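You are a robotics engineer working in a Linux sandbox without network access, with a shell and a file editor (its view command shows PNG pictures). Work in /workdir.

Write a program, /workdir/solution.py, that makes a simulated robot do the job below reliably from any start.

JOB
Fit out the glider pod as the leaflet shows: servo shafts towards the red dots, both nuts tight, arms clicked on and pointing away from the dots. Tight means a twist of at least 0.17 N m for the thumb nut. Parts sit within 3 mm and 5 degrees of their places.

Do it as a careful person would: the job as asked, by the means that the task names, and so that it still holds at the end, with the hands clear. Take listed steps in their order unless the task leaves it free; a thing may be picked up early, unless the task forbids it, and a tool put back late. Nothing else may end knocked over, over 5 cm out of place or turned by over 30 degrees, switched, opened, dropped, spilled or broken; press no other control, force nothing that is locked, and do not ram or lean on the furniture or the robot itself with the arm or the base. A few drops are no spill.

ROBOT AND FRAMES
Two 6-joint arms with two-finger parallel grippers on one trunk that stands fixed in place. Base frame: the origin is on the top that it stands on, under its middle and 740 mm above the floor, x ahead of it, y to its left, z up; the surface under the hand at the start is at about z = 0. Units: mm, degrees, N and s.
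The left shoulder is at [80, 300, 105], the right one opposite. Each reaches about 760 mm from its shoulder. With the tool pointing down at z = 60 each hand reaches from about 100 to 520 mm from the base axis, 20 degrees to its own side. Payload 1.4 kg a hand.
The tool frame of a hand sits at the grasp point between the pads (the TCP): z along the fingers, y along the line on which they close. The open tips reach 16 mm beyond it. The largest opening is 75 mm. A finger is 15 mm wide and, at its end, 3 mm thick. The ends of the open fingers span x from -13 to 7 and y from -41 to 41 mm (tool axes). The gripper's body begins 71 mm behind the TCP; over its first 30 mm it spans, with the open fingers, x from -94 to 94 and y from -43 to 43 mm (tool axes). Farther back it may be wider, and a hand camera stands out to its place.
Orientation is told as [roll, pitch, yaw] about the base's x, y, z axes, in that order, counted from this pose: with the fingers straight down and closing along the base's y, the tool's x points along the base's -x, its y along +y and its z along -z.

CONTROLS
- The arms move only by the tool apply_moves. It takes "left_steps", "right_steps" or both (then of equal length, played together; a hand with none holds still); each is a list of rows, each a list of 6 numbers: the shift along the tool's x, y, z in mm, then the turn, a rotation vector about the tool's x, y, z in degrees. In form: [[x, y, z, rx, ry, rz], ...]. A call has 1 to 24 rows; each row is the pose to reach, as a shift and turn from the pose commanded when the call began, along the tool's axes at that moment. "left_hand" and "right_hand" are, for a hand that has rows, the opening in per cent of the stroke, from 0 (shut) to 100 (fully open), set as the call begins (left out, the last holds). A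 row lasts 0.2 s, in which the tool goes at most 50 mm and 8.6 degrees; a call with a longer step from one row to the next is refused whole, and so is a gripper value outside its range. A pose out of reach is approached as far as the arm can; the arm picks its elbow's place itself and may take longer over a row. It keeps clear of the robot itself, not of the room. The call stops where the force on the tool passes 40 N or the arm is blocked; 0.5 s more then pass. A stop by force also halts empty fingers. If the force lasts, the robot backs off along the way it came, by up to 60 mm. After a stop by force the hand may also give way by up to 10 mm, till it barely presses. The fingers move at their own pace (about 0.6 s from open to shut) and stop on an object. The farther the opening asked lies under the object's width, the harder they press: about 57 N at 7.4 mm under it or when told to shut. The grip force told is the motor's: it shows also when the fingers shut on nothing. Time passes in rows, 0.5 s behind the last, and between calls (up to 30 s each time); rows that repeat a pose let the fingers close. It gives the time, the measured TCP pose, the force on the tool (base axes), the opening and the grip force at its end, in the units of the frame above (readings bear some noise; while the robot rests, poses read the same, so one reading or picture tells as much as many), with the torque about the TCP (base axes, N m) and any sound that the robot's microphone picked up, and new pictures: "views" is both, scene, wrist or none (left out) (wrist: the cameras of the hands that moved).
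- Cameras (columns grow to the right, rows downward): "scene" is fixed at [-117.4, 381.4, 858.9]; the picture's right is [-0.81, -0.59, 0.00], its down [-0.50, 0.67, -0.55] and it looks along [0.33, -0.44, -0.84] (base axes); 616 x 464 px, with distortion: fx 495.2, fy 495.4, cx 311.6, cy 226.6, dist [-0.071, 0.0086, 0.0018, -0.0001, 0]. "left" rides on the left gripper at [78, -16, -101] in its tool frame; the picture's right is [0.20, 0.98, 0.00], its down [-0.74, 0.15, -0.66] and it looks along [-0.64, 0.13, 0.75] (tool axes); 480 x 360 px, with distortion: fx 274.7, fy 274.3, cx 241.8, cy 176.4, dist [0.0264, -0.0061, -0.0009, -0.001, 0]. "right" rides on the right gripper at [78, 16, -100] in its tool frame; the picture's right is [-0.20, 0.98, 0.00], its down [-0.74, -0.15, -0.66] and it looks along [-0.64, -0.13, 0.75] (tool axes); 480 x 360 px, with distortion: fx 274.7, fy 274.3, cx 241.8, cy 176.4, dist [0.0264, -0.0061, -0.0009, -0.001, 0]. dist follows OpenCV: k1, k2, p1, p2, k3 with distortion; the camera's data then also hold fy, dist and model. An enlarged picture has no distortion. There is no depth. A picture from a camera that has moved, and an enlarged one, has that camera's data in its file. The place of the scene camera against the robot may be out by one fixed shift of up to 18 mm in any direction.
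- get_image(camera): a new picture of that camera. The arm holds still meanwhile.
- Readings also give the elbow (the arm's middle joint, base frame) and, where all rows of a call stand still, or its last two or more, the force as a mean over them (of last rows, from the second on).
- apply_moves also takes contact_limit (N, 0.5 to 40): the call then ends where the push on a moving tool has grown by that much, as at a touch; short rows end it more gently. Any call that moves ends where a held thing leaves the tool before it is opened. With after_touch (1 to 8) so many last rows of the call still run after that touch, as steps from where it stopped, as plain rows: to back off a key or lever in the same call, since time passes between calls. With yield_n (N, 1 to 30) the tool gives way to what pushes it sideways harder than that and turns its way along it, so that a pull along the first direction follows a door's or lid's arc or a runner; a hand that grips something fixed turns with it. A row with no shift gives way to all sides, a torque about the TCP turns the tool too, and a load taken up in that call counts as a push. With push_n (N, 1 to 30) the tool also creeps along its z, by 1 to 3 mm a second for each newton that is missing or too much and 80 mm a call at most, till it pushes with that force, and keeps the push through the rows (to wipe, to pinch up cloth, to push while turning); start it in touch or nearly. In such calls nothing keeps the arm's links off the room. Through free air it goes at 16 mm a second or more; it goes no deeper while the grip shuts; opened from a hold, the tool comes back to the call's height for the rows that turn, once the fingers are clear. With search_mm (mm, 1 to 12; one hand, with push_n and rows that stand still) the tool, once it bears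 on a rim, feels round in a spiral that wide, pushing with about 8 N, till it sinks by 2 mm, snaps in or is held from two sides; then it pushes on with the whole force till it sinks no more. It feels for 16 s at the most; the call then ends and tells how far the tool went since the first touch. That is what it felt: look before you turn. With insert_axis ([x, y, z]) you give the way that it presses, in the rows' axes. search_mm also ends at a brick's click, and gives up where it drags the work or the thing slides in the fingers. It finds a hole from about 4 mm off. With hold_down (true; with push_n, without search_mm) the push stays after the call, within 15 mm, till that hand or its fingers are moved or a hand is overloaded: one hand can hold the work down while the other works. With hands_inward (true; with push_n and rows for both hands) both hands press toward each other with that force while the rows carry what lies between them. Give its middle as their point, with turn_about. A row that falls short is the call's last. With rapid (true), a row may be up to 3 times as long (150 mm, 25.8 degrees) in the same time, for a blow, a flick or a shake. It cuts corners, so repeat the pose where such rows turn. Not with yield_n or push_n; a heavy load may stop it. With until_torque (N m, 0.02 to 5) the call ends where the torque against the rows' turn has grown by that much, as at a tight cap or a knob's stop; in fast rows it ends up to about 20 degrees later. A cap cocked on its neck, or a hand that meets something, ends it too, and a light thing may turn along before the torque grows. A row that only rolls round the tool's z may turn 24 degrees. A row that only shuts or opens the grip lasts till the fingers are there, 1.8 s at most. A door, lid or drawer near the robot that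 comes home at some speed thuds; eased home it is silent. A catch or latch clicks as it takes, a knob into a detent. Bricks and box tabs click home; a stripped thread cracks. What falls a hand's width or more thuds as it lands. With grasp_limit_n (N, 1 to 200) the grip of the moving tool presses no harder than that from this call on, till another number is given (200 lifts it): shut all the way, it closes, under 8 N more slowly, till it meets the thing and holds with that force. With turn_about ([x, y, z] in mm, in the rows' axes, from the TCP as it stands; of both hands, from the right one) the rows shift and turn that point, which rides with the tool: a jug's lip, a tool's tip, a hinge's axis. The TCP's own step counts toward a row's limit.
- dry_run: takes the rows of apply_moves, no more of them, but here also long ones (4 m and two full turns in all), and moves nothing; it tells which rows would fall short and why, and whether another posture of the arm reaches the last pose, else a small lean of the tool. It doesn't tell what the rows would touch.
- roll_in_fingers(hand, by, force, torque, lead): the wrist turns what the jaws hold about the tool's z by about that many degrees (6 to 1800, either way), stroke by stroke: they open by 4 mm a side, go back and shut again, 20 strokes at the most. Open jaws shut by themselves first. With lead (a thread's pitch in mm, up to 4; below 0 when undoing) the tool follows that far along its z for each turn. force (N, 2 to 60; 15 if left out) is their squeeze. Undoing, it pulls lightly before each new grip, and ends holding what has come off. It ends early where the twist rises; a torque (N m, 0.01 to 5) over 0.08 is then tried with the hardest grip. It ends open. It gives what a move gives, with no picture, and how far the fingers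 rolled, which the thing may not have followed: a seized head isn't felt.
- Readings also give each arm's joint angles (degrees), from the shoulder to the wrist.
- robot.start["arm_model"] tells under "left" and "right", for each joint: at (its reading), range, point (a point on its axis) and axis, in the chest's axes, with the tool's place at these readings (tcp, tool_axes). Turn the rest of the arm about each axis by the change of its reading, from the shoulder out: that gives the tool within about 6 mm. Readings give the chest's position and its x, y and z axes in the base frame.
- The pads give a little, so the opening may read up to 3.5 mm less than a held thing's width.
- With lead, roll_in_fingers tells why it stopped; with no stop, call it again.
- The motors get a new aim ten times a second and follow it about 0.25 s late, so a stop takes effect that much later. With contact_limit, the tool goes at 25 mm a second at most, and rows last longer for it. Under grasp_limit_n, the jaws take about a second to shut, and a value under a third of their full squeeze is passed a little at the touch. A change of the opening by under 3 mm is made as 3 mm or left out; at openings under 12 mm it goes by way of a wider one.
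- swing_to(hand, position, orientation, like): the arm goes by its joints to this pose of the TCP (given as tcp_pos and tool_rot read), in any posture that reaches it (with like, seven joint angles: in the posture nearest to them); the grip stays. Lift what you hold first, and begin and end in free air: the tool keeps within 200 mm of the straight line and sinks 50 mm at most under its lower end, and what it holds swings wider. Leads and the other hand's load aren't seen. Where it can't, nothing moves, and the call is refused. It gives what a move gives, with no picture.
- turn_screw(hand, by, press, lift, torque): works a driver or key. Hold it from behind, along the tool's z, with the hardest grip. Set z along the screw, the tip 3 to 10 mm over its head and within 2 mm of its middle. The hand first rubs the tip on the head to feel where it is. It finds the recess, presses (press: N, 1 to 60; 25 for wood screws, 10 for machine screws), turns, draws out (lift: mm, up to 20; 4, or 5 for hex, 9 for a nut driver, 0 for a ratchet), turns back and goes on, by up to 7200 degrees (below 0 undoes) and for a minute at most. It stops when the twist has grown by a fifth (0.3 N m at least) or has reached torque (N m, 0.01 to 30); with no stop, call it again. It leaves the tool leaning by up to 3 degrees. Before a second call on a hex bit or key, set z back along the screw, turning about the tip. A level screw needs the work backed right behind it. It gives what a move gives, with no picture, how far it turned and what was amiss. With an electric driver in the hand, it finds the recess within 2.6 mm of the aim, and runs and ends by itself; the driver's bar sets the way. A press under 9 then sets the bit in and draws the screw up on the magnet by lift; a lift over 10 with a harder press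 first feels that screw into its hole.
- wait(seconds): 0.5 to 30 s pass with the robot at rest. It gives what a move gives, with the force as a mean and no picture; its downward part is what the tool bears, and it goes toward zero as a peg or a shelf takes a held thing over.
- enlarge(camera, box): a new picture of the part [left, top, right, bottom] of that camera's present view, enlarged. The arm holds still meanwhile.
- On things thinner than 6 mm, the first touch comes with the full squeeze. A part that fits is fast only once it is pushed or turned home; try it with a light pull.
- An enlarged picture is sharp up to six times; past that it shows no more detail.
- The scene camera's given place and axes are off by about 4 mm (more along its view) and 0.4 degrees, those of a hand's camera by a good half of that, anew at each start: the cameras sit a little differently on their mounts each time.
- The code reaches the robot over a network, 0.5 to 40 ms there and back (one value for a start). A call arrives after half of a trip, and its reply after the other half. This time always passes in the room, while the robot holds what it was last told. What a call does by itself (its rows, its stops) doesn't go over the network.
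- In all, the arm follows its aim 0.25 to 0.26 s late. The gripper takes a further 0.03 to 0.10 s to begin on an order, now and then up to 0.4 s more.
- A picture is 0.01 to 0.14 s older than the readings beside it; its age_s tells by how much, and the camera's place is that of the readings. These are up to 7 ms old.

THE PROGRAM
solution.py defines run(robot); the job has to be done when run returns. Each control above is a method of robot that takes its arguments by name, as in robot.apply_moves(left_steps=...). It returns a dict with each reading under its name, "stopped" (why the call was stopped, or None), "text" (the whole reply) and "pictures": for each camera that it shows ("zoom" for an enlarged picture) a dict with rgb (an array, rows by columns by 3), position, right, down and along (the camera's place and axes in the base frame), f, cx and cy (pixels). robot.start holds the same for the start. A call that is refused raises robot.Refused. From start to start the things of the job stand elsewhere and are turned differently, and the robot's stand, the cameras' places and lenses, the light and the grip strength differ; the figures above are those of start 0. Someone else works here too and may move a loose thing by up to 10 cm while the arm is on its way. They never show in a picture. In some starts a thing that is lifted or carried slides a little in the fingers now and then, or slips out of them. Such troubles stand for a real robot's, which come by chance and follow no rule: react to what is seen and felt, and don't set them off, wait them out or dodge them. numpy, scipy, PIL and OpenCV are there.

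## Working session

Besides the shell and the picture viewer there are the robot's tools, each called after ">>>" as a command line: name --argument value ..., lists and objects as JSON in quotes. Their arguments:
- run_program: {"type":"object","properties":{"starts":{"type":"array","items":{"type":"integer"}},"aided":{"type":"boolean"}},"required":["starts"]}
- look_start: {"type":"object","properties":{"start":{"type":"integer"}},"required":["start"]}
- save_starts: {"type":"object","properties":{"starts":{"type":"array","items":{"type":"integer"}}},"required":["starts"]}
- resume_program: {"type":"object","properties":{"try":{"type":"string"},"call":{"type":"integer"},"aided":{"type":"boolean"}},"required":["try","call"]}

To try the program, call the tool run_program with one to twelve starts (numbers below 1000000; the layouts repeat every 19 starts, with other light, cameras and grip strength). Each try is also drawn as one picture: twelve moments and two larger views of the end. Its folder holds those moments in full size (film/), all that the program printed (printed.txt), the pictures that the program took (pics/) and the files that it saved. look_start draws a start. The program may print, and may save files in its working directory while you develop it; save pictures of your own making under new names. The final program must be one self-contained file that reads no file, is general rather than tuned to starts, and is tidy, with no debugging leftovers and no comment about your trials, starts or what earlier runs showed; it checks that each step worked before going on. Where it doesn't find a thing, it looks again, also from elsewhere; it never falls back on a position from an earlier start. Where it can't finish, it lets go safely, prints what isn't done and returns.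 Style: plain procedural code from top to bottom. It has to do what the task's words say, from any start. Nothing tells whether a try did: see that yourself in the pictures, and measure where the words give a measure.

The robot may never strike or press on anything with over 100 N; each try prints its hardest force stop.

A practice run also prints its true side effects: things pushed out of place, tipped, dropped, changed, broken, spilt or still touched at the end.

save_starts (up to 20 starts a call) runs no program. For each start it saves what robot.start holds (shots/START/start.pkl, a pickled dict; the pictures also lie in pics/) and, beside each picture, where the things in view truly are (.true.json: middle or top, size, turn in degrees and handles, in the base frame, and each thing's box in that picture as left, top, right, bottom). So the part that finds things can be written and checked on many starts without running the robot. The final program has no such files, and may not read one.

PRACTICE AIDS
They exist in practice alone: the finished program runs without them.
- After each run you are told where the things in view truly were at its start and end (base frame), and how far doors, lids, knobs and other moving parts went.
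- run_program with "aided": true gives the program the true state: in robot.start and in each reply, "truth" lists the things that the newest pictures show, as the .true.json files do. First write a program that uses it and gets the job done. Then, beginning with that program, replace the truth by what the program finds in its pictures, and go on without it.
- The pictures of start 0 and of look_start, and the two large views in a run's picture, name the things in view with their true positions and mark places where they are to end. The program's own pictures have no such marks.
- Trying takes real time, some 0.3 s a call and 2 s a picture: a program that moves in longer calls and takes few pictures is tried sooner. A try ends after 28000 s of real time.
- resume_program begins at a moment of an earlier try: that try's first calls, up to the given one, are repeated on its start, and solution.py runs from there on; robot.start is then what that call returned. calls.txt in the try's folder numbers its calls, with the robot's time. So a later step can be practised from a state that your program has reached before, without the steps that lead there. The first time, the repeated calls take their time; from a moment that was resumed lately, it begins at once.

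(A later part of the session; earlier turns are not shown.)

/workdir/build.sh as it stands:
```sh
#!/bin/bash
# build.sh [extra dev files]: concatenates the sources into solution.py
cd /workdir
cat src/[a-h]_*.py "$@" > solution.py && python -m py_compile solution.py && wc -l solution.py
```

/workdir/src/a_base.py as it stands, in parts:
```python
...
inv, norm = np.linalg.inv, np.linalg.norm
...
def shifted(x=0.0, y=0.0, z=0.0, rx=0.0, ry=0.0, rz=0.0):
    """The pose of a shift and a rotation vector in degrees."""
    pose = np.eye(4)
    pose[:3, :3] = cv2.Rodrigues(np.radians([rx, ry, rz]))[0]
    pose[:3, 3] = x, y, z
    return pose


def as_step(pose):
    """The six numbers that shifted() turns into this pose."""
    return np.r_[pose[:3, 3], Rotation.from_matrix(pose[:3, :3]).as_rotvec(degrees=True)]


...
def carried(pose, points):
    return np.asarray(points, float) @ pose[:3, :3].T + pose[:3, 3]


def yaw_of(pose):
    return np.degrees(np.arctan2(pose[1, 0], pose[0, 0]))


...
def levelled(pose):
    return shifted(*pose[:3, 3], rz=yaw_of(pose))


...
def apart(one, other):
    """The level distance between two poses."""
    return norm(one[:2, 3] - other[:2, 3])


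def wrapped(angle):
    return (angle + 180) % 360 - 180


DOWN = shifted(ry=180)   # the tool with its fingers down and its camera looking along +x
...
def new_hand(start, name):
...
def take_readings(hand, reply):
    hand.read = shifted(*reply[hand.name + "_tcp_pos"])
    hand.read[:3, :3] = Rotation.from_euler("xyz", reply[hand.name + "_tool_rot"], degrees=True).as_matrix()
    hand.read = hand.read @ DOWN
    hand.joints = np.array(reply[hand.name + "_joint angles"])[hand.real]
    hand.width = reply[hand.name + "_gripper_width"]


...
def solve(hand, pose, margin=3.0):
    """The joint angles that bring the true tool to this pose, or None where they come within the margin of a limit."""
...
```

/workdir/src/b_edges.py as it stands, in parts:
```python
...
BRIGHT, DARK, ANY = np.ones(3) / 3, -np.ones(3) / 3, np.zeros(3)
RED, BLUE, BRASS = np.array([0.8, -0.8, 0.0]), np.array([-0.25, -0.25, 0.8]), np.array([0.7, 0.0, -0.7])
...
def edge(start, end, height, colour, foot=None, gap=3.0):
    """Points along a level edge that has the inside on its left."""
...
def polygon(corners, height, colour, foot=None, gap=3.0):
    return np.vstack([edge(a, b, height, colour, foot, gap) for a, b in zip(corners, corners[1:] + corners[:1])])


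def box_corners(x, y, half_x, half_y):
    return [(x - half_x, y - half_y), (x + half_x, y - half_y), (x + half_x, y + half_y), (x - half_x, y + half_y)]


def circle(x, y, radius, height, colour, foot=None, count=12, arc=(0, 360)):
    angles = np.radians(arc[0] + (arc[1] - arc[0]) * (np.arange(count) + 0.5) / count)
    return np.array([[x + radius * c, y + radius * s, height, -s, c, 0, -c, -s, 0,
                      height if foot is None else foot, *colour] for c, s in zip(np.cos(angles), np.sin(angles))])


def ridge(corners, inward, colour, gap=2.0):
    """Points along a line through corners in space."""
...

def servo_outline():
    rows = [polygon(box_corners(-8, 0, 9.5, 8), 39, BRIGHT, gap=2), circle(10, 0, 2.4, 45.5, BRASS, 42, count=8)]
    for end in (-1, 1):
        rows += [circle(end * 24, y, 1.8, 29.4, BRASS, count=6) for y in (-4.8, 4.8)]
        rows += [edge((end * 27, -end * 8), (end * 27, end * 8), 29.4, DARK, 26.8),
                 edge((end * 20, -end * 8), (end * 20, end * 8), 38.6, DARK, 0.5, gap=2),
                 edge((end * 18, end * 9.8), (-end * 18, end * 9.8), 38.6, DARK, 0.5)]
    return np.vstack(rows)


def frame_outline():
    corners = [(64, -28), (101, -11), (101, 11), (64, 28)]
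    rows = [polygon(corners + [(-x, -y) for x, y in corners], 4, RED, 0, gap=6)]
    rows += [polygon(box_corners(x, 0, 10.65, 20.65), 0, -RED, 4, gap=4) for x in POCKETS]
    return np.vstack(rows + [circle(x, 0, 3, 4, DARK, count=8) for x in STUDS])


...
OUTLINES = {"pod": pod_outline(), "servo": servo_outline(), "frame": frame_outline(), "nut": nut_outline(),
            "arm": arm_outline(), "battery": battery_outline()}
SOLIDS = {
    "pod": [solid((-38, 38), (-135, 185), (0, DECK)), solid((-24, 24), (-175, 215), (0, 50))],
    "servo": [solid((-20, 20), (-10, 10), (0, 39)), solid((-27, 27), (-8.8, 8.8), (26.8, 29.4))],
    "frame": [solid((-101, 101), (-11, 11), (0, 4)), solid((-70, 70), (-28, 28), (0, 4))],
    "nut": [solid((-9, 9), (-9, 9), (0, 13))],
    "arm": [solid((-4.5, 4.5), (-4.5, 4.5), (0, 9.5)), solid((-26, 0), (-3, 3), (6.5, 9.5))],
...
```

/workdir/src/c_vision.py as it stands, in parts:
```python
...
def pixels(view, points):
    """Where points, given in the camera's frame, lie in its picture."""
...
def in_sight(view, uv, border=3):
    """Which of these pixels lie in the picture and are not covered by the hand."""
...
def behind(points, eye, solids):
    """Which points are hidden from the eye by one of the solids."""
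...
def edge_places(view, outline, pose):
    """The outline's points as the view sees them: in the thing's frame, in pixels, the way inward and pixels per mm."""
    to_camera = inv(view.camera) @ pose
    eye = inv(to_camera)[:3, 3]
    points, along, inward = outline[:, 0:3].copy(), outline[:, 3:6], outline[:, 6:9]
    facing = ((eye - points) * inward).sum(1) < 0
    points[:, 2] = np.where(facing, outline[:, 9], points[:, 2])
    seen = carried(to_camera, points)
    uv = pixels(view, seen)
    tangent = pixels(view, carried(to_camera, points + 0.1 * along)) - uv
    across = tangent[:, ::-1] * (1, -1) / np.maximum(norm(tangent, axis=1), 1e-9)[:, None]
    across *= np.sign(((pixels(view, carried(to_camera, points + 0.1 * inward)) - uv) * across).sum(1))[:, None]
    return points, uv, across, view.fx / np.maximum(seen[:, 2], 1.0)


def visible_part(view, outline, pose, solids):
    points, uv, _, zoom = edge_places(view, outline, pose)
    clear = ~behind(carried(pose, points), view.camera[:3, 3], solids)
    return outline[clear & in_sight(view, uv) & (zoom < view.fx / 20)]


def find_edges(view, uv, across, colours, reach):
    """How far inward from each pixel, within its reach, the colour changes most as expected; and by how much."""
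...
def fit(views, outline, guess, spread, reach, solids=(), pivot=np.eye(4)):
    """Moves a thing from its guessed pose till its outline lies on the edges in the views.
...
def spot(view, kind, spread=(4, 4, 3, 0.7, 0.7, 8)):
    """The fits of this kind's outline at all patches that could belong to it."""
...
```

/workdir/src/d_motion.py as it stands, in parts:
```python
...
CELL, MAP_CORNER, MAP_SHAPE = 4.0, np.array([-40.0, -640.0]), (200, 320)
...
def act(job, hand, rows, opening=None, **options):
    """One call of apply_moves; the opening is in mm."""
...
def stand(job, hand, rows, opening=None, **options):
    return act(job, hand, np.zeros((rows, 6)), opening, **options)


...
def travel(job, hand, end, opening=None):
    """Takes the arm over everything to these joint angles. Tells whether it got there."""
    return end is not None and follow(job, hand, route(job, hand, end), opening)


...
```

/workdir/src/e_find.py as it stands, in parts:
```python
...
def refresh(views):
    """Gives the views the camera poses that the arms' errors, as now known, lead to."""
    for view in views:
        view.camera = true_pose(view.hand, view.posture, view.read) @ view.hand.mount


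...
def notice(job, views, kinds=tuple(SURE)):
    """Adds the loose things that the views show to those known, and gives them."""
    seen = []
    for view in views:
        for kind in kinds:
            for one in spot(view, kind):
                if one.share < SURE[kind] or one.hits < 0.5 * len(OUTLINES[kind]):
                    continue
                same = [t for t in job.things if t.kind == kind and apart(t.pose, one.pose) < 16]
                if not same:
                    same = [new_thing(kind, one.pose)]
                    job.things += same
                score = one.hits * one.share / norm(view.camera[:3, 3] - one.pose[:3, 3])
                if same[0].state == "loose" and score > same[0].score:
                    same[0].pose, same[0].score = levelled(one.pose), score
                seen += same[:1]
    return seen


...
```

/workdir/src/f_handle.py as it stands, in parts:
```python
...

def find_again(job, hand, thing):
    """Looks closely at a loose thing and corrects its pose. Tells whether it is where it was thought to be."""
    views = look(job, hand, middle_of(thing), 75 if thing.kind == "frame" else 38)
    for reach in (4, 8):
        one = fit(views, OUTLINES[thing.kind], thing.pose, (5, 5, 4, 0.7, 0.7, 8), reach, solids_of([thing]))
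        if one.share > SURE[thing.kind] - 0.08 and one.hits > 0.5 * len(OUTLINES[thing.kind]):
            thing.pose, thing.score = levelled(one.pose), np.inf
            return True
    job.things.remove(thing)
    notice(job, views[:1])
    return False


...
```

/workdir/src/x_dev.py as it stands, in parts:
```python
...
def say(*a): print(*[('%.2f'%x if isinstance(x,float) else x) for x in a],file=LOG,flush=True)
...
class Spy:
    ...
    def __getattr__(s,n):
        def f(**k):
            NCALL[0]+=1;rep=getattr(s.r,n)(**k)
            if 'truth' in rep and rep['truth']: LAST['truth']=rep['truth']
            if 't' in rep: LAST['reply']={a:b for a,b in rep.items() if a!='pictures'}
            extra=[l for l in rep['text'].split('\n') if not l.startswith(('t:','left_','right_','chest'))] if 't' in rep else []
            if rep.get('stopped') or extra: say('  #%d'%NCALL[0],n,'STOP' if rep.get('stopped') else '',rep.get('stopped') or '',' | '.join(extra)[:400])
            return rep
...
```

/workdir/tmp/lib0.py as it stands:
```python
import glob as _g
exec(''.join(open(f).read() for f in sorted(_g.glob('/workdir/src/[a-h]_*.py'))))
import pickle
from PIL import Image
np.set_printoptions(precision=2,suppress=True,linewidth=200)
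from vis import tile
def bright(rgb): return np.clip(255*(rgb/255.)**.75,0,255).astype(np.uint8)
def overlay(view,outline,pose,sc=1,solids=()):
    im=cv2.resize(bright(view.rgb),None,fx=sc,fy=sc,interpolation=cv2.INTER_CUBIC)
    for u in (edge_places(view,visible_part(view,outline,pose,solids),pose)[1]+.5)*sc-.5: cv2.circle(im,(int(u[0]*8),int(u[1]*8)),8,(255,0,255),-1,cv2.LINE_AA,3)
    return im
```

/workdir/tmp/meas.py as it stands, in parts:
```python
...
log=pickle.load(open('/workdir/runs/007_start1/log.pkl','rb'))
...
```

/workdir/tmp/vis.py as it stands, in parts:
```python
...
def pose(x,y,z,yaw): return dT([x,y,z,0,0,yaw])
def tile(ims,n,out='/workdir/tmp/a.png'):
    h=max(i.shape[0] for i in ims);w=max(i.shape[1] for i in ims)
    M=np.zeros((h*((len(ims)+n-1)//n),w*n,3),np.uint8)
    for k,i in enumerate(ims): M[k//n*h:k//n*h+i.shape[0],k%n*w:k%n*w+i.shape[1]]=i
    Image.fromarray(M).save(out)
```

```bash
cd /workdir && export OMP_NUM_THREADS=1 && sed -i "s/('t:','left_','right_','chest')/('t:','left_','right_','chest','left joints allow','right joints allow')/" src/x_dev.py && cat > tmp/ov.py <<'EOF'
# ov.py RUN ncols view[:0|1] ...  overlays all logged fits of these views
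from lib0 import *
import sys
V,F,job=pickle.load(open(f'/workdir/runs/{sys.argv[1]}/views.pkl','rb'));ims=[]
for a in sys.argv[3:]:
    i,j=(list(map(int,a.split(':')))+[-1])[:2];v=V[i][j];im=bright(v.rgb).copy()
    if v.hidden is not None: cv2.drawContours(im,cv2.findContours(v.hidden.astype(np.uint8),0,1)[0],-1,(0,120,255),1)
    for f,col in zip([f for f in F if f['view']==i],[(255,0,255),(0,255,255),(255,128,0),(0,255,0)]*3):
        v.camera=f['cams'][j]
        for u in edge_places(v,visible_part(v,f['outline'],f['guess'],f['solids']),f['pose'])[1]: cv2.circle(im,(int(u[0]*8),int(u[1]*8)),8,col,-1,cv2.LINE_AA,3)
    cv2.putText(im,a,(3,14),0,0.5,(255,0,255),1);ims.append(im)
tile(ims,int(sys.argv[2]))
EOF
cd tmp && python ov.py 010_start1 3 37 41 42 50 51 57; tail -8 ../runs/010_start1/calls.txt
```

```text
222 239.3 s wait
223 239.3 s get_image
224 239.3 s enlarge
225 240.5 s apply_moves
226 241.4 s apply_moves
227 242.8 s apply_moves
228 243.8 s apply_moves
229 244.9 s apply_moves
```

View /workdir/tmp/a.png

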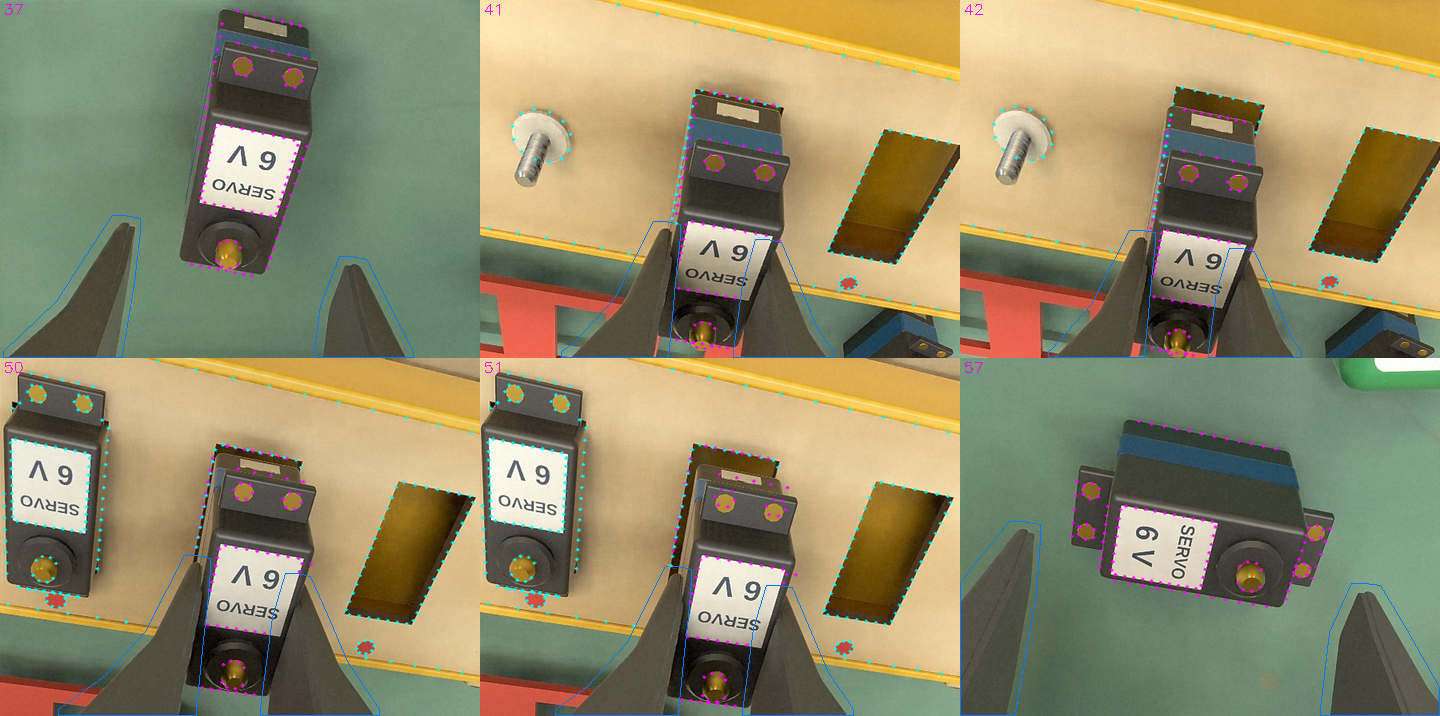

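```bash
cd /workdir && cat > src/x_exp.py <<'EOF'
def run(robot):
    job=SimpleNamespace(robot=Spy(robot),things=[],leaflet_distance=np.full(MAP_SHAPE,500.),free=np.zeros(MAP_SHAPE,bool),bright=np.zeros(MAP_SHAPE,bool),hands=[new_hand(robot.start,n) for n in('left','right')])
    hand=job.hands[1]
    T=shifted(330,-420,60)@DOWN
    travel(job,hand,solve(hand,T),opening=1);stand(job,hand,3)
    O=hand.read;cmd=np.zeros(6)
    def mv(step,n=1,hold=0,**k):
        nonlocal cmd
        step=np.array(step,float);cmd=cmd+step
        r=act(job,hand,[step*(i+1)/n for i in range(n)]+[step]*hold,**k)
        say('cmd',cmd[:3],'err',(as_step(inv(O)@hand.read)-cmd),'F',np.array(r['right_ft_force']),k or '')
    def wt():
        r=job.robot.wait(seconds=1);take_readings(hand,r);say('   wait',(as_step(inv(O)@hand.read)-cmd),'F',np.array(r['right_ft_force']))
    for d in(5,5,-5,-5): mv((0,0,d,0,0,0),2);wt();wt()
    for d in(.5,.5,.5,-.5,-.5,-.5): mv((d,0,0,0,0,0))
    for d in(5,-5): mv((0,d,0,0,0,0),2,8)
    for k in range(4): mv((0,0,0,0,0,0),1)
    for k in range(2): mv((0,0,10,0,0,0),20);mv((0,0,-10,0,0,0),20)
    mv((0,0,30,0,0,0),5)
    for k in range(8): mv((0,0,5,0,0,0),3)
    wt();wt()
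    mv((0,0,-10,0,0,0),3);mv((0,0,-10,0,0,0),3);mv((0,0,-10,0,0,0),3)
    for n in(5,15,30): mv((0,0,0,0,0,0),8,push_n=n);wt()
    mv((0,0,-20,0,0,0),3)
EOF
./build.sh src/x_dev.py src/x_exp.py
```

```text
1055 solution.py
```

>>> run_program --starts '[1]' --aided true

```text
start 1: the program ran to its end; ended at 79 s after 51 calls; force stops 0; side effects: none; picture: runs/011_start1/film.png
truly, at the start (base frame, mm): standard servo middle [464.0, 234.0, 23.0], turned 32.0 degrees; standard servo middle [395.0, 51.0, 23.0], turned -107.0 degrees; standard servo middle [419.0, 136.0, 23.0], turned -106.0 degrees; clamp frame middle [414.0, -85.0, 18.0], turned -90.0 degrees; receiver battery middle [397.0, 225.0, 15.0], turned 45.0 degrees; servo arm middle [282.0, -243.0, 21.0], turned -90.0 degrees; servo arm middle [334.0, -243.0, 21.0], turned -90.0 degrees; servo arm middle [386.0, -243.0, 21.0], turned -90.0 degrees; thumb nut middle [483.0, -55.0, 7.0], turned 13.0 degrees; thumb nut middle [243.0, -318.0, 7.0], turned -38.0 degrees; top spar middle [394.0, 343.0, 15.0], turned 0.0 degrees; top spar middle [394.0, 374.0, 15.0], turned 0.0 degrees; trailing edge strip middle [394.0, 405.0, 18.0], turned 0.0 degrees; leading edge strip middle [394.0, 436.0, 20.0], turned 0.0 degrees; slotted spar middle [394.0, 467.0, 19.0], turned 0.0 degrees; slotted spar middle [394.0, 498.0, 19.0], turned 0.0 degrees
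truly, at the end (base frame, mm): standard servo middle [464.0, 234.0, 23.0], turned 32.0 degrees; standard servo middle [395.0, 51.0, 23.0], turned -107.0 degrees; standard servo middle [419.0, 136.0, 23.0], turned -106.0 degrees; clamp frame middle [414.0, -85.0, 18.0], turned -90.0 degrees; receiver battery middle [397.0, 225.0, 15.0], turned 45.0 degrees; servo arm middle [282.0, -243.0, 21.0], turned -90.0 degrees; servo arm middle [334.0, -243.0, 21.0], turned -90.0 degrees; servo arm middle [386.0, -243.0, 21.0], turned -90.0 degrees; thumb nut middle [483.0, -55.0, 7.0], turned 13.0 degrees; thumb nut middle [243.0, -318.0, 7.0], turned -38.0 degrees; top spar middle [394.0, 343.0, 15.0], turned 0.0 degrees; top spar middle [394.0, 374.0, 15.0], turned 0.0 degrees; trailing edge strip middle [394.0, 405.0, 18.0], turned 0.0 degrees; leading edge strip middle [394.0, 436.0, 20.0], turned 0.0 degrees; slotted spar middle [394.0, 467.0, 19.0], turned 0.0 degrees; slotted spar middle [394.0, 498.0, 19.0], turned 0.0 degrees
```

```bash
cd /workdir; cat runs/011_start1/log.txt
```

```text
cmd [0. 0. 5.] err [ 1.03  0.12  0.59 -0.    0.2  -0.  ] F [0.3 0.3 0.8] 
   wait [ 1.03  0.32  1.09 -0.1   0.3  -0.  ] F [-0.8 -0.1 -0.4]
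   wait [ 1.03  0.32  1.09 -0.1   0.3  -0.  ] F [0.4 0.3 0.5]
cmd [ 0.  0. 10.] err [ 0.86  0.33  0.39 -0.    0.2  -0.  ] F [0.5 0.4 0.5] 
   wait [ 0.86  0.33  0.39 -0.    0.2  -0.  ] F [-0.5 -0.2  1. ]
   wait [ 0.96  0.33  0.49 -0.    0.2  -0.  ] F [ 0.2 -0.6  0.8]
cmd [0. 0. 5.] err [ 2.05  0.72  3.29 -0.2   0.6  -0.  ] F [-1.1  1.4 -0.3] 
   wait [ 1.95  0.72  3.29 -0.2   0.6  -0.  ] F [-0.7 -0.5 -0.9]
   wait [ 1.95  0.72  3.29 -0.2   0.6  -0.  ] F [-0.8  0.4 -0.6]
cmd [0. 0. 0.] err [ 2.13  0.51  4.49 -0.3   0.8  -0.  ] F [ 0.   0.3 -1.4] 
   wait [ 2.13  0.51  4.49 -0.3   0.8  -0.  ] F [ 0.  -0.4 -0.7]
   wait [ 2.02  0.51  4.39 -0.3   0.8  -0.  ] F [ 0.6 -0.1 -0.9]
cmd [0.5 0.  0. ] err [ 1.32  0.51  3.99 -0.2   0.6  -0.  ] F [ 1.7 -0.7 -0.8] 
cmd [1. 0. 0.] err [ 0.82  0.51  3.99 -0.2   0.6  -0.  ] F [ 1.1 -0.9 -0.2] 
cmd [1.5 0.  0. ] err [ 0.32  0.51  3.99 -0.2   0.6  -0.  ] F [ 0.8 -0.3 -0.5] 
cmd [1. 0. 0.] err [ 0.82  0.61  3.99 -0.2   0.6  -0.  ] F [ 1.4 -0.9  0.7] 
cmd [0.5 0.  0. ] err [ 1.32  1.31  3.49 -0.2   0.7  -0.  ] F [-0.5 -0.1  0.2] 
cmd [0. 0. 0.] err [ 1.42  1.21  3.49 -0.2   0.6  -0.  ] F [ 0.4 -0.2  0.6] 
cmd [0. 5. 0.] err [ 1.03 -0.09  3.38 -0.2   0.6  -0.1 ] F [ 0.2 -0.6 -0.3] 
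cmd [0. 0. 0.] err [ 1.12  1.91  3.09 -0.1   0.4  -0.1 ] F [-1.4  0.3 -0.6] 
cmd [0. 0. 0.] err [ 1.02  1.81  3.09 -0.1   0.4  -0.1 ] F [-0.8  1.4 -0.9] 
cmd [0. 0. 0.] err [ 1.02  1.81  3.09 -0.1   0.4  -0.1 ] F [-1.1  0.6 -0.4] 
cmd [0. 0. 0.] err [ 1.02  1.81  3.09 -0.1   0.4  -0.1 ] F [-0.1  0.8 -0.3] 
cmd [0. 0. 0.] err [ 1.02  1.81  2.99 -0.1   0.4  -0.1 ] F [-1.3  1.6 -0.1] 
cmd [ 0.  0. 10.] err [-0.04  0.34  0.6  -0.    0.2  -0.  ] F [0.5 0.2 1.7] 
cmd [0. 0. 0.] err [ 1.22  0.81  3.89 -0.2   0.7  -0.  ] F [-2.3  0.3 -1. ] 
cmd [ 0.  0. 10.] err [ 0.26  0.34  0.4  -0.1   0.2  -0.1 ] F [-1.  -0.2  0.1] 
cmd [0. 0. 0.] err [ 1.43  0.81  4.69 -0.3   0.7  -0.1 ] F [ 0.4 -0.6 -0.6] 
cmd [ 0.  0. 30.] err [ 0.56  0.3   0.3  -0.    0.2  -0.1 ] F [-0.3  0.4  0.7] 
cmd [ 0.  0. 35.] err [-0.11  0.83  1.2  -0.    0.2  -0.1 ] F [-0.5  0.4  1.1] 
cmd [ 0.  0. 40.] err [ 0.52 -0.16  1.7  -0.1   0.3  -0.  ] F [-3.3 -0.2  0.1] 
cmd [ 0.  0. 45.] err [ 0.04  0.76  0.8  -0.    0.2  -0.1 ] F [0.2 0.2 1.2] 
cmd [ 0.  0. 50.] err [ 0.24 -0.04 -3.3  -0.    0.1  -0.  ] F [ 1.9 -0.6  3.2] 
cmd [ 0.  0. 55.] err [ 0.15  0.26 -8.   -0.    0.1  -0.1 ] F [ 1.8 -0.8  7.2] 
cmd [ 0.  0. 60.] err [  0.25   0.06 -12.8   -0.     0.1   -0.  ] F [ 2.6 -1.  10.5] 
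cmd [ 0.  0. 65.] err [  0.15   0.47 -17.4    0.2   -0.1   -0.1 ] F [ 1.2  0.6 13. ] 
cmd [ 0.  0. 70.] err [  0.25   0.27 -22.1    0.2   -0.1   -0.1 ] F [ 2.6 -0.6 15.5] 
   wait [  0.25   0.27 -22.1    0.2   -0.1   -0.1 ] F [ 2.  -1.8 16.8]
   wait [  0.25   0.27 -22.1    0.2   -0.1   -0.1 ] F [ 2.1 -0.2 16.9]
cmd [ 0.  0. 60.] err [  0.35  -0.13 -12.6    0.3   -0.2    0.  ] F [0.8 0.4 8.7] 
cmd [ 0.  0. 50.] err [ 0.34  0.06 -3.2   0.2  -0.   -0.  ] F [-1.6  1.5  2.2] 
cmd [ 0.  0. 40.] err [ 1.32 -0.05  2.89 -0.    0.5  -0.  ] F [ 0.1  0.7 -0.2] 
cmd [ 0.  0. 40.] err [-0.06 -0.64  6.8   0.2   0.1  -0.  ] F [1.8 0.8 4.6] {'push_n': 5}
   wait [-0.06 -0.64  6.8   0.2   0.1  -0.  ] F [ 1.1 -0.3  5.5]
cmd [ 0.  0. 40.] err [-0.15 -0.43  7.7   0.2  -0.   -0.  ] F [ 2.9 -0.7 15. ] {'push_n': 15}
   wait [-0.15 -0.43  7.7   0.2  -0.   -0.  ] F [ 2.7 -0.4 14.6]
cmd [ 0.  0. 40.] err [ 1.06 -0.33  9.2   0.7  -0.2   0.  ] F [ 1.9  1.7 27.5] {'push_n': 30}
   wait [ 1.06 -0.33  9.2   0.7  -0.2   0.  ] F [ 0.3  0.9 27.2]
cmd [ 0.  0. 20.] err [ 0.15 -0.43 27.9   0.8  -0.3   0.  ] F [ 1.3  0.5 15.1] 
```

```bash
cd /workdir && export OMP_NUM_THREADS=1
cd tmp && cat > m_servo2.py <<'EOF'
from meas import *
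import meas
V,F,job=pickle.load(open('/workdir/runs/010_start1/views.pkl','rb'))
def rectp(x0,x1,hy,z,col,foot=None,n=6):
    c=[(x0,-hy),(x1,-hy),(x1,hy),(x0,hy)]
    return np.vstack([edge(a,b,z,col,foot,gap=norm(np.subtract(a,b))/n) for a,b in zip(c,c[1:]+c[:1])])
def fn(P):
    o=[rectp(P['l0'],P['l1'],P['lw'],P['top'],BRIGHT)]
    for sx in(-1,1):
        for sy in(-1,1): o.append(circle(sx*24,sy*P['ey'],P['er'],P['fz'],BRASS,count=8))
        o.append(edge((sx*18,sx*9.8),(-sx*18,sx*9.8),38.6,DARK,P['bot'],gap=36/8))
        o.append(edge((sx*P['fl'],-sx*8),(sx*P['fl'],sx*8),P['fz'],DARK,P['fb'],gap=3))
        for z,s in((P['b0'],1),(P['b1'],-1)):
            o.append(ridge([(-17,sx*10.1,z),(17,sx*10.1,z)],(0,0,s),BLUE,4))
            o.append(ridge([(sx*20.1,-7,z),(sx*20.1,7,z)],(0,0,s),BLUE,2))
    o.append(circle(P['sx'],0,P['sr'],P['st'],BRASS,P['sb'],count=12))
    return np.vstack(o)
P=dict(l0=-17.5,l1=1.5,lw=8,top=39,ey=4.8,er=1.8,fz=29.4,fb=26.8,fl=27,b0=8,b1=16,sx=10,sr=2.4,sb=42,st=45.5,bot=.5)
vs=[];ps=[]
for f in F:
    if f['who']=='find_again':
        v=V[f['view']][1];v.camera=f['cams'][1];v.rgb=v.rgb.astype(np.float32);vs.append(v);ps.append(levelled(f['pose']))
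def measure2(P,ps,free,reaches):
    ps0=list(ps)
    for reach in reaches:
        obs=[]
        for v,p in zip(vs,ps):
            o=fn(P);pts,uv,across,zoom=edge_places(v,o,p)
            ok=~behind(carried(p,pts),v.camera[:3,3],[(p@a,h) for a,h in SOLIDS['servo']])&in_sight(v,uv)
            off,rise=find_edges(v,uv,across,o[:,10:13],np.maximum(reach*zoom,2));ok&=rise>9
            obs.append((ok,pts[:,2]!=o[:,2],(uv+across*off[:,None])[ok],across[ok]))
        def res(x):
            Q=dict(P);Q.update(zip(free,x));o=fn(Q);out=[]
            for k,(v,p,(idx,facing,tgt,ac)) in enumerate(zip(vs,ps,obs)):
                pp=p@shifted(*x[len(free)+6*k:][:6]);pts=np.c_[o[:,:2],np.where(facing,o[:,9],o[:,2])][idx]
                out.append(((pixels(v,carried(inv(v.camera)@pp,pts))-tgt)*ac).sum(1));out.append(as_step(inv(ps0[k])@pp)/(20,20,20,.5,.5,10))
            return np.concatenate(out)
        s=least_squares(res,np.r_[[P[k] for k in free],np.zeros(6*len(vs))],loss='cauchy',f_scale=reach*1.2,max_nfev=12)
        P.update(zip(free,s.x));ps=[p@shifted(*s.x[len(free)+6*k:][:6]) for k,p in enumerate(ps)]
    print({k:round(float(P[k]),2) for k in free},'med',np.median(abs(s.fun)))
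    for a,b in zip(ps0,ps): print(as_step(inv(a)@b),b[2,3])
    return P,ps
P,ps=measure2(P,ps,['b0','b1'],(3,2))
P,ps=measure2(P,[levelled(p) for p in ps],[k for k in P if k!='fz'],(1.5,1,.6,.5,.5))
tile([overlay(v,fn(P),p,1,[(p@a,h) for a,h in SOLIDS['servo']]) for v,p in zip(vs,ps)],3)
EOF
python m_servo2.py
```

```text
{'b0': 10.44, 'b1': 20.39} med 0.509413695870127
[ 2.49  0.25 -1.82  1.1  -2.27 -0.14] -2.5319028576728497
[-1.18  0.05  0.7   1.61 -0.23  0.23] -0.22694208872123386
[-0.46  0.31 -0.2   1.   -0.19  0.12] -0.6466439909809614
[-0.63  0.09 -0.03  1.41  0.11  0.13] -0.7722901620418757
[ 0.2   0.2   0.3  -0.62 -0.05  0.03] -0.475850320139936
[ 0.08  0.31  0.47 -0.71  0.12 -0.04] -0.3433533291338363
{'l0': -17.47, 'l1': 1.62, 'lw': 8.06, 'top': 39.09, 'ey': 4.81, 'er': 1.86, 'fb': 27.31, 'fl': 26.89, 'b0': 10.69, 'b1': 20.61, 'sx': 10.2, 'sr': 2.49, 'sb': 41.56, 'st': 45.16, 'bot': 1.81} med 0.1759692806755886
[ 0.32  0.04  0.26  1.16 -2.9   0.17] -2.2738122841155297
[-0.24  0.06  0.2   1.7  -0.22  0.15] -0.02473508832337573
[ 0.15 -0.21 -0.32  0.56 -0.31  0.03] -0.9659041203772504
[ 0.06 -0.04  0.02  1.3  -0.08  0.15] -0.7560385027596261
[-0.03  0.46  0.29 -0.03 -0.07 -0.02] -0.1898488500289937
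[ 0.03  0.51  0.22 -0.01 -0.05  0.02] -0.12286972436503195
```

View /workdir/tmp/a.png

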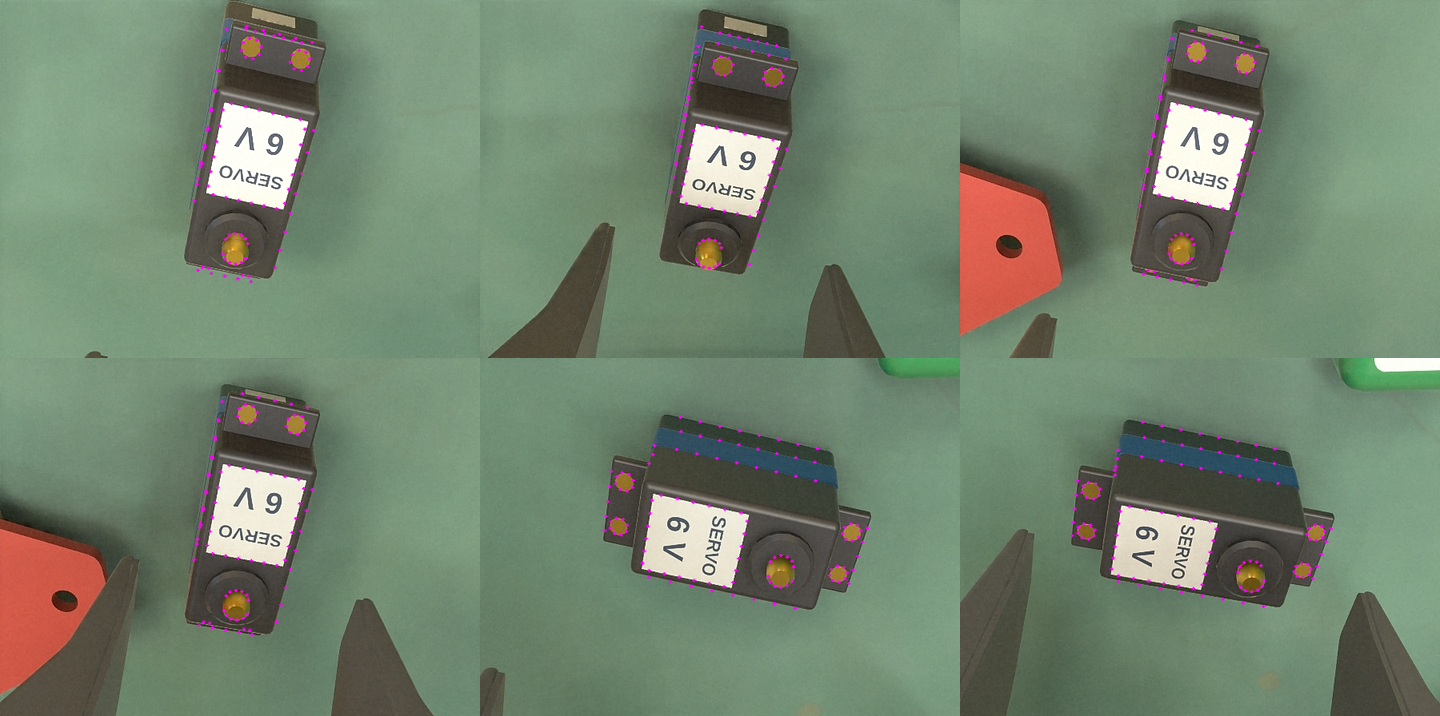

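```bash
cd /workdir && export OMP_NUM_THREADS=1 && python - <<'EOF'
s=open('src/b_edges.py').read()
i=s.index('def servo_outline');j=s.index('def frame_outline')
s=s[:i]+'''def servo_outline():
    rows = [polygon(box_corners(-7.95, 0, 9.55, 8.05), 39.1, BRIGHT, gap=2), circle(10.1, 0, 2.45, 45.3, BRASS, 41.7, count=10)]
    for end in (-1, 1):
        rows += [circle(end * 24, y, 1.85, 29.4, BRASS, count=8) for y in (-4.8, 4.8)]
        for height, up in ((10.7, 1), (20.6, -1)):
            rows += [ridge([(-17, end * 10.1, height), (17, end * 10.1, height)], (0, 0, up), BLUE, 5),
                     ridge([(end * 20.1, -7, height), (end * 20.1, 7, height)], (0, 0, up), BLUE, 5)]
    return np.vstack(rows)


'''+s[j:]
open('src/b_edges.py','w').write(s)
s=open('src/c_vision.py').read()
s=s.replace('''    across *= np.sign(((pixels(view, carried(to_camera, points + 0.1 * inward)) - uv) * across).sum(1))[:, None]
    return points, uv, across, view.fx / np.maximum(seen[:, 2], 1.0)
''','''    zoom = ((pixels(view, carried(to_camera, points + 0.1 * inward)) - uv) * across).sum(1) / 0.1
    return points, uv, across * np.sign(zoom)[:, None], abs(zoom)
''')
s=s.replace('''    clear = ~behind(carried(pose, points), view.camera[:3, 3], solids)
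    return outline[clear & in_sight(view, uv) & (zoom < view.fx / 20)]
''','''    depth = carried(inv(view.camera) @ pose, points)[:, 2]
    clear = ~behind(carried(pose, points), view.camera[:3, 3], solids)
    return outline[clear & in_sight(view, uv) & (depth > 20) & (zoom * depth > 0.25 * view.fx)]
''')
s=s.replace("one.hits < 0.5 * len(OUTLINES[kind])","XX")
open('src/c_vision.py','w').write(s)
EOF
cd tmp && cat > t_held.py <<'EOF'
from lib0 import *
V,F,job=pickle.load(open('/workdir/runs/010_start1/views.pkl','rb'))
hand=job.hands[0]
for f in F:
    if f['who'] in('find_again','find_held'):
        vs=V[f['view']]
        for v,c in zip(vs,f['cams']): v.camera=c;v.rgb=v.rgb.astype(np.float32);v.hidden=None
        tool=vs[0].camera@inv(hand.mount);g=f['guess'] if f['who']=='find_held' else levelled(f['pose'])
        r=fit(vs,OUTLINES['servo'],g,(3,3,3,3,4,3),2.5,[(g@a,h) for a,h in SOLIDS['servo']],shifted(z=35))
        if f['who']=='find_held': print(f['view'],'held %.2f'%r.share,r.hits,as_step(DOWN@inv(tool)@r.pose@shifted(z=35)),carried(inv(tool)@r.pose,(0,0,0)))
        else: print(f['view'],'table %.2f'%r.share,r.hits,as_step(inv(levelled(r.pose))@r.pose)[3:5],r.pose[:3,3])
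EOF
python t_held.py; cat > t_stat.py <<'EOF'
from lib0 import *
import sys,json,glob,re
NM={'standard servo':'servo','thumb nut':'nut','servo arm':'arm','clamp frame':'frame','receiver battery':'battery'}
res={k:([],[]) for k in sys.argv[1].split(',')}
for run in sys.argv[2:]:
    f=glob.glob(f'/workdir/runs/{run}/*.pkl')[0];d=pickle.load(open(f,'rb'));V,job=d[0],d[-1]
    vs=[v[0] for v in V[:36] if len(v)==1]
    for v in vs:
        v.rgb=v.rgb.astype(np.float32)
        if isinstance(v.hand,str): v.hand=job.hands[v.hand=='right']
    refresh(vs)
    for v in vs:
        for k in res:
            for o in spot(v,k):
                T=[t for t in job.things if t.kind==k and apart(t.pose,o.pose)<12]
                ok=T and (k not in('servo','arm') or abs(wrapped(yaw_of(T[0].pose)-yaw_of(o.pose)))<15)
                res[k][0 if ok else 1].append((round(o.share,2),o.hits))
for k,(a,b) in res.items(): print(k,len(a),'true low',sorted(a)[:14],'\n  false high',sorted(b)[::-1][:10])
EOF
python t_stat.py servo 009_start{0,4,9,11}
```

```text
36 table 0.95 123 [-0.14 -0.27] [416.9  134.18  -0.05]
37 table 0.96 125 [-0.07 -0.3 ] [417.6  134.86   0.25]
38 held 0.94 122 [-0.88 -0.   -9.46 -0.16 11.96  0.17] [ 8.13 -0.11 43.7 ]
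39 held 0.91 116 [-0.8   0.03 -9.6  -0.04 12.05  0.14] [ 8.11 -0.01 43.83]
40 held 0.89 116 [-0.83  0.01 -9.56 -0.02 12.03  0.14] [ 8.12 -0.01 43.79]
41 held 0.91 118 [-0.79  0.04 -9.6  -0.03 11.98  0.16] [ 8.06  0.01 43.83]
42 held 0.91 118 [-0.8   0.06 -9.59  0.13 12.02  0.23] [ 8.09  0.12 43.83]
43 held 0.93 116 [-0.84  0.03 -9.56  0.   12.02  0.2 ] [ 8.13  0.02 43.79]
46 table 0.93 123 [ 0.06 -0.86] [390.24  50.86  -0.64]
47 table 0.93 123 [ 0.08 -0.34] [390.43  52.04  -0.58]
48 held 0.87 113 [-0.73  0.08 -8.04 -0.85 -0.77  0.18] [ 0.26 -0.44 43.03]
49 held 0.88 115 [-0.73  0.07 -8.   -0.75 -0.85  0.11] [ 0.21 -0.38 42.99]
50 held 0.88 114 [-0.7   0.04 -8.02 -0.95 -0.86 -0.05] [ 0.17 -0.54 43.01]
51 held 0.88 114 [-0.68  0.07 -8.05 -0.86 -0.87  0.02] [ 0.15 -0.46 43.04]
52 held 0.89 116 [-0.83  0.03 -7.9  -0.89 -0.56  0.02] [ 0.49 -0.52 42.89]
53 held 0.88 114 [-0.7   0.03 -8.06 -1.04 -0.78 -0.08] [ 0.23 -0.6  43.05]
56 table 0.98 180 [-0.11 -0.05] [464.43 231.45  -0.13]
57 table 0.98 180 [-0.06 -0.09] [464.79 231.44  -0.  ]
servo 103 true low [(0.67, 55), (0.69, 64), (0.7, 62), (0.71, 53), (0.72, 68), (0.73, 66), (0.74, 61), (0.74, 66), (0.75, 51), (0.75, 69), (0.76, 44), (0.76, 60), (0.76, 60), (0.76, 62)] 
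  false high [(0.51, 33), (0.43, 28), (0.42, 27), (0.42, 27), (0.42, 21), (0.41, 28), (0.41, 28), (0.4, 29), (0.38, 32), (0.36, 31)]
```

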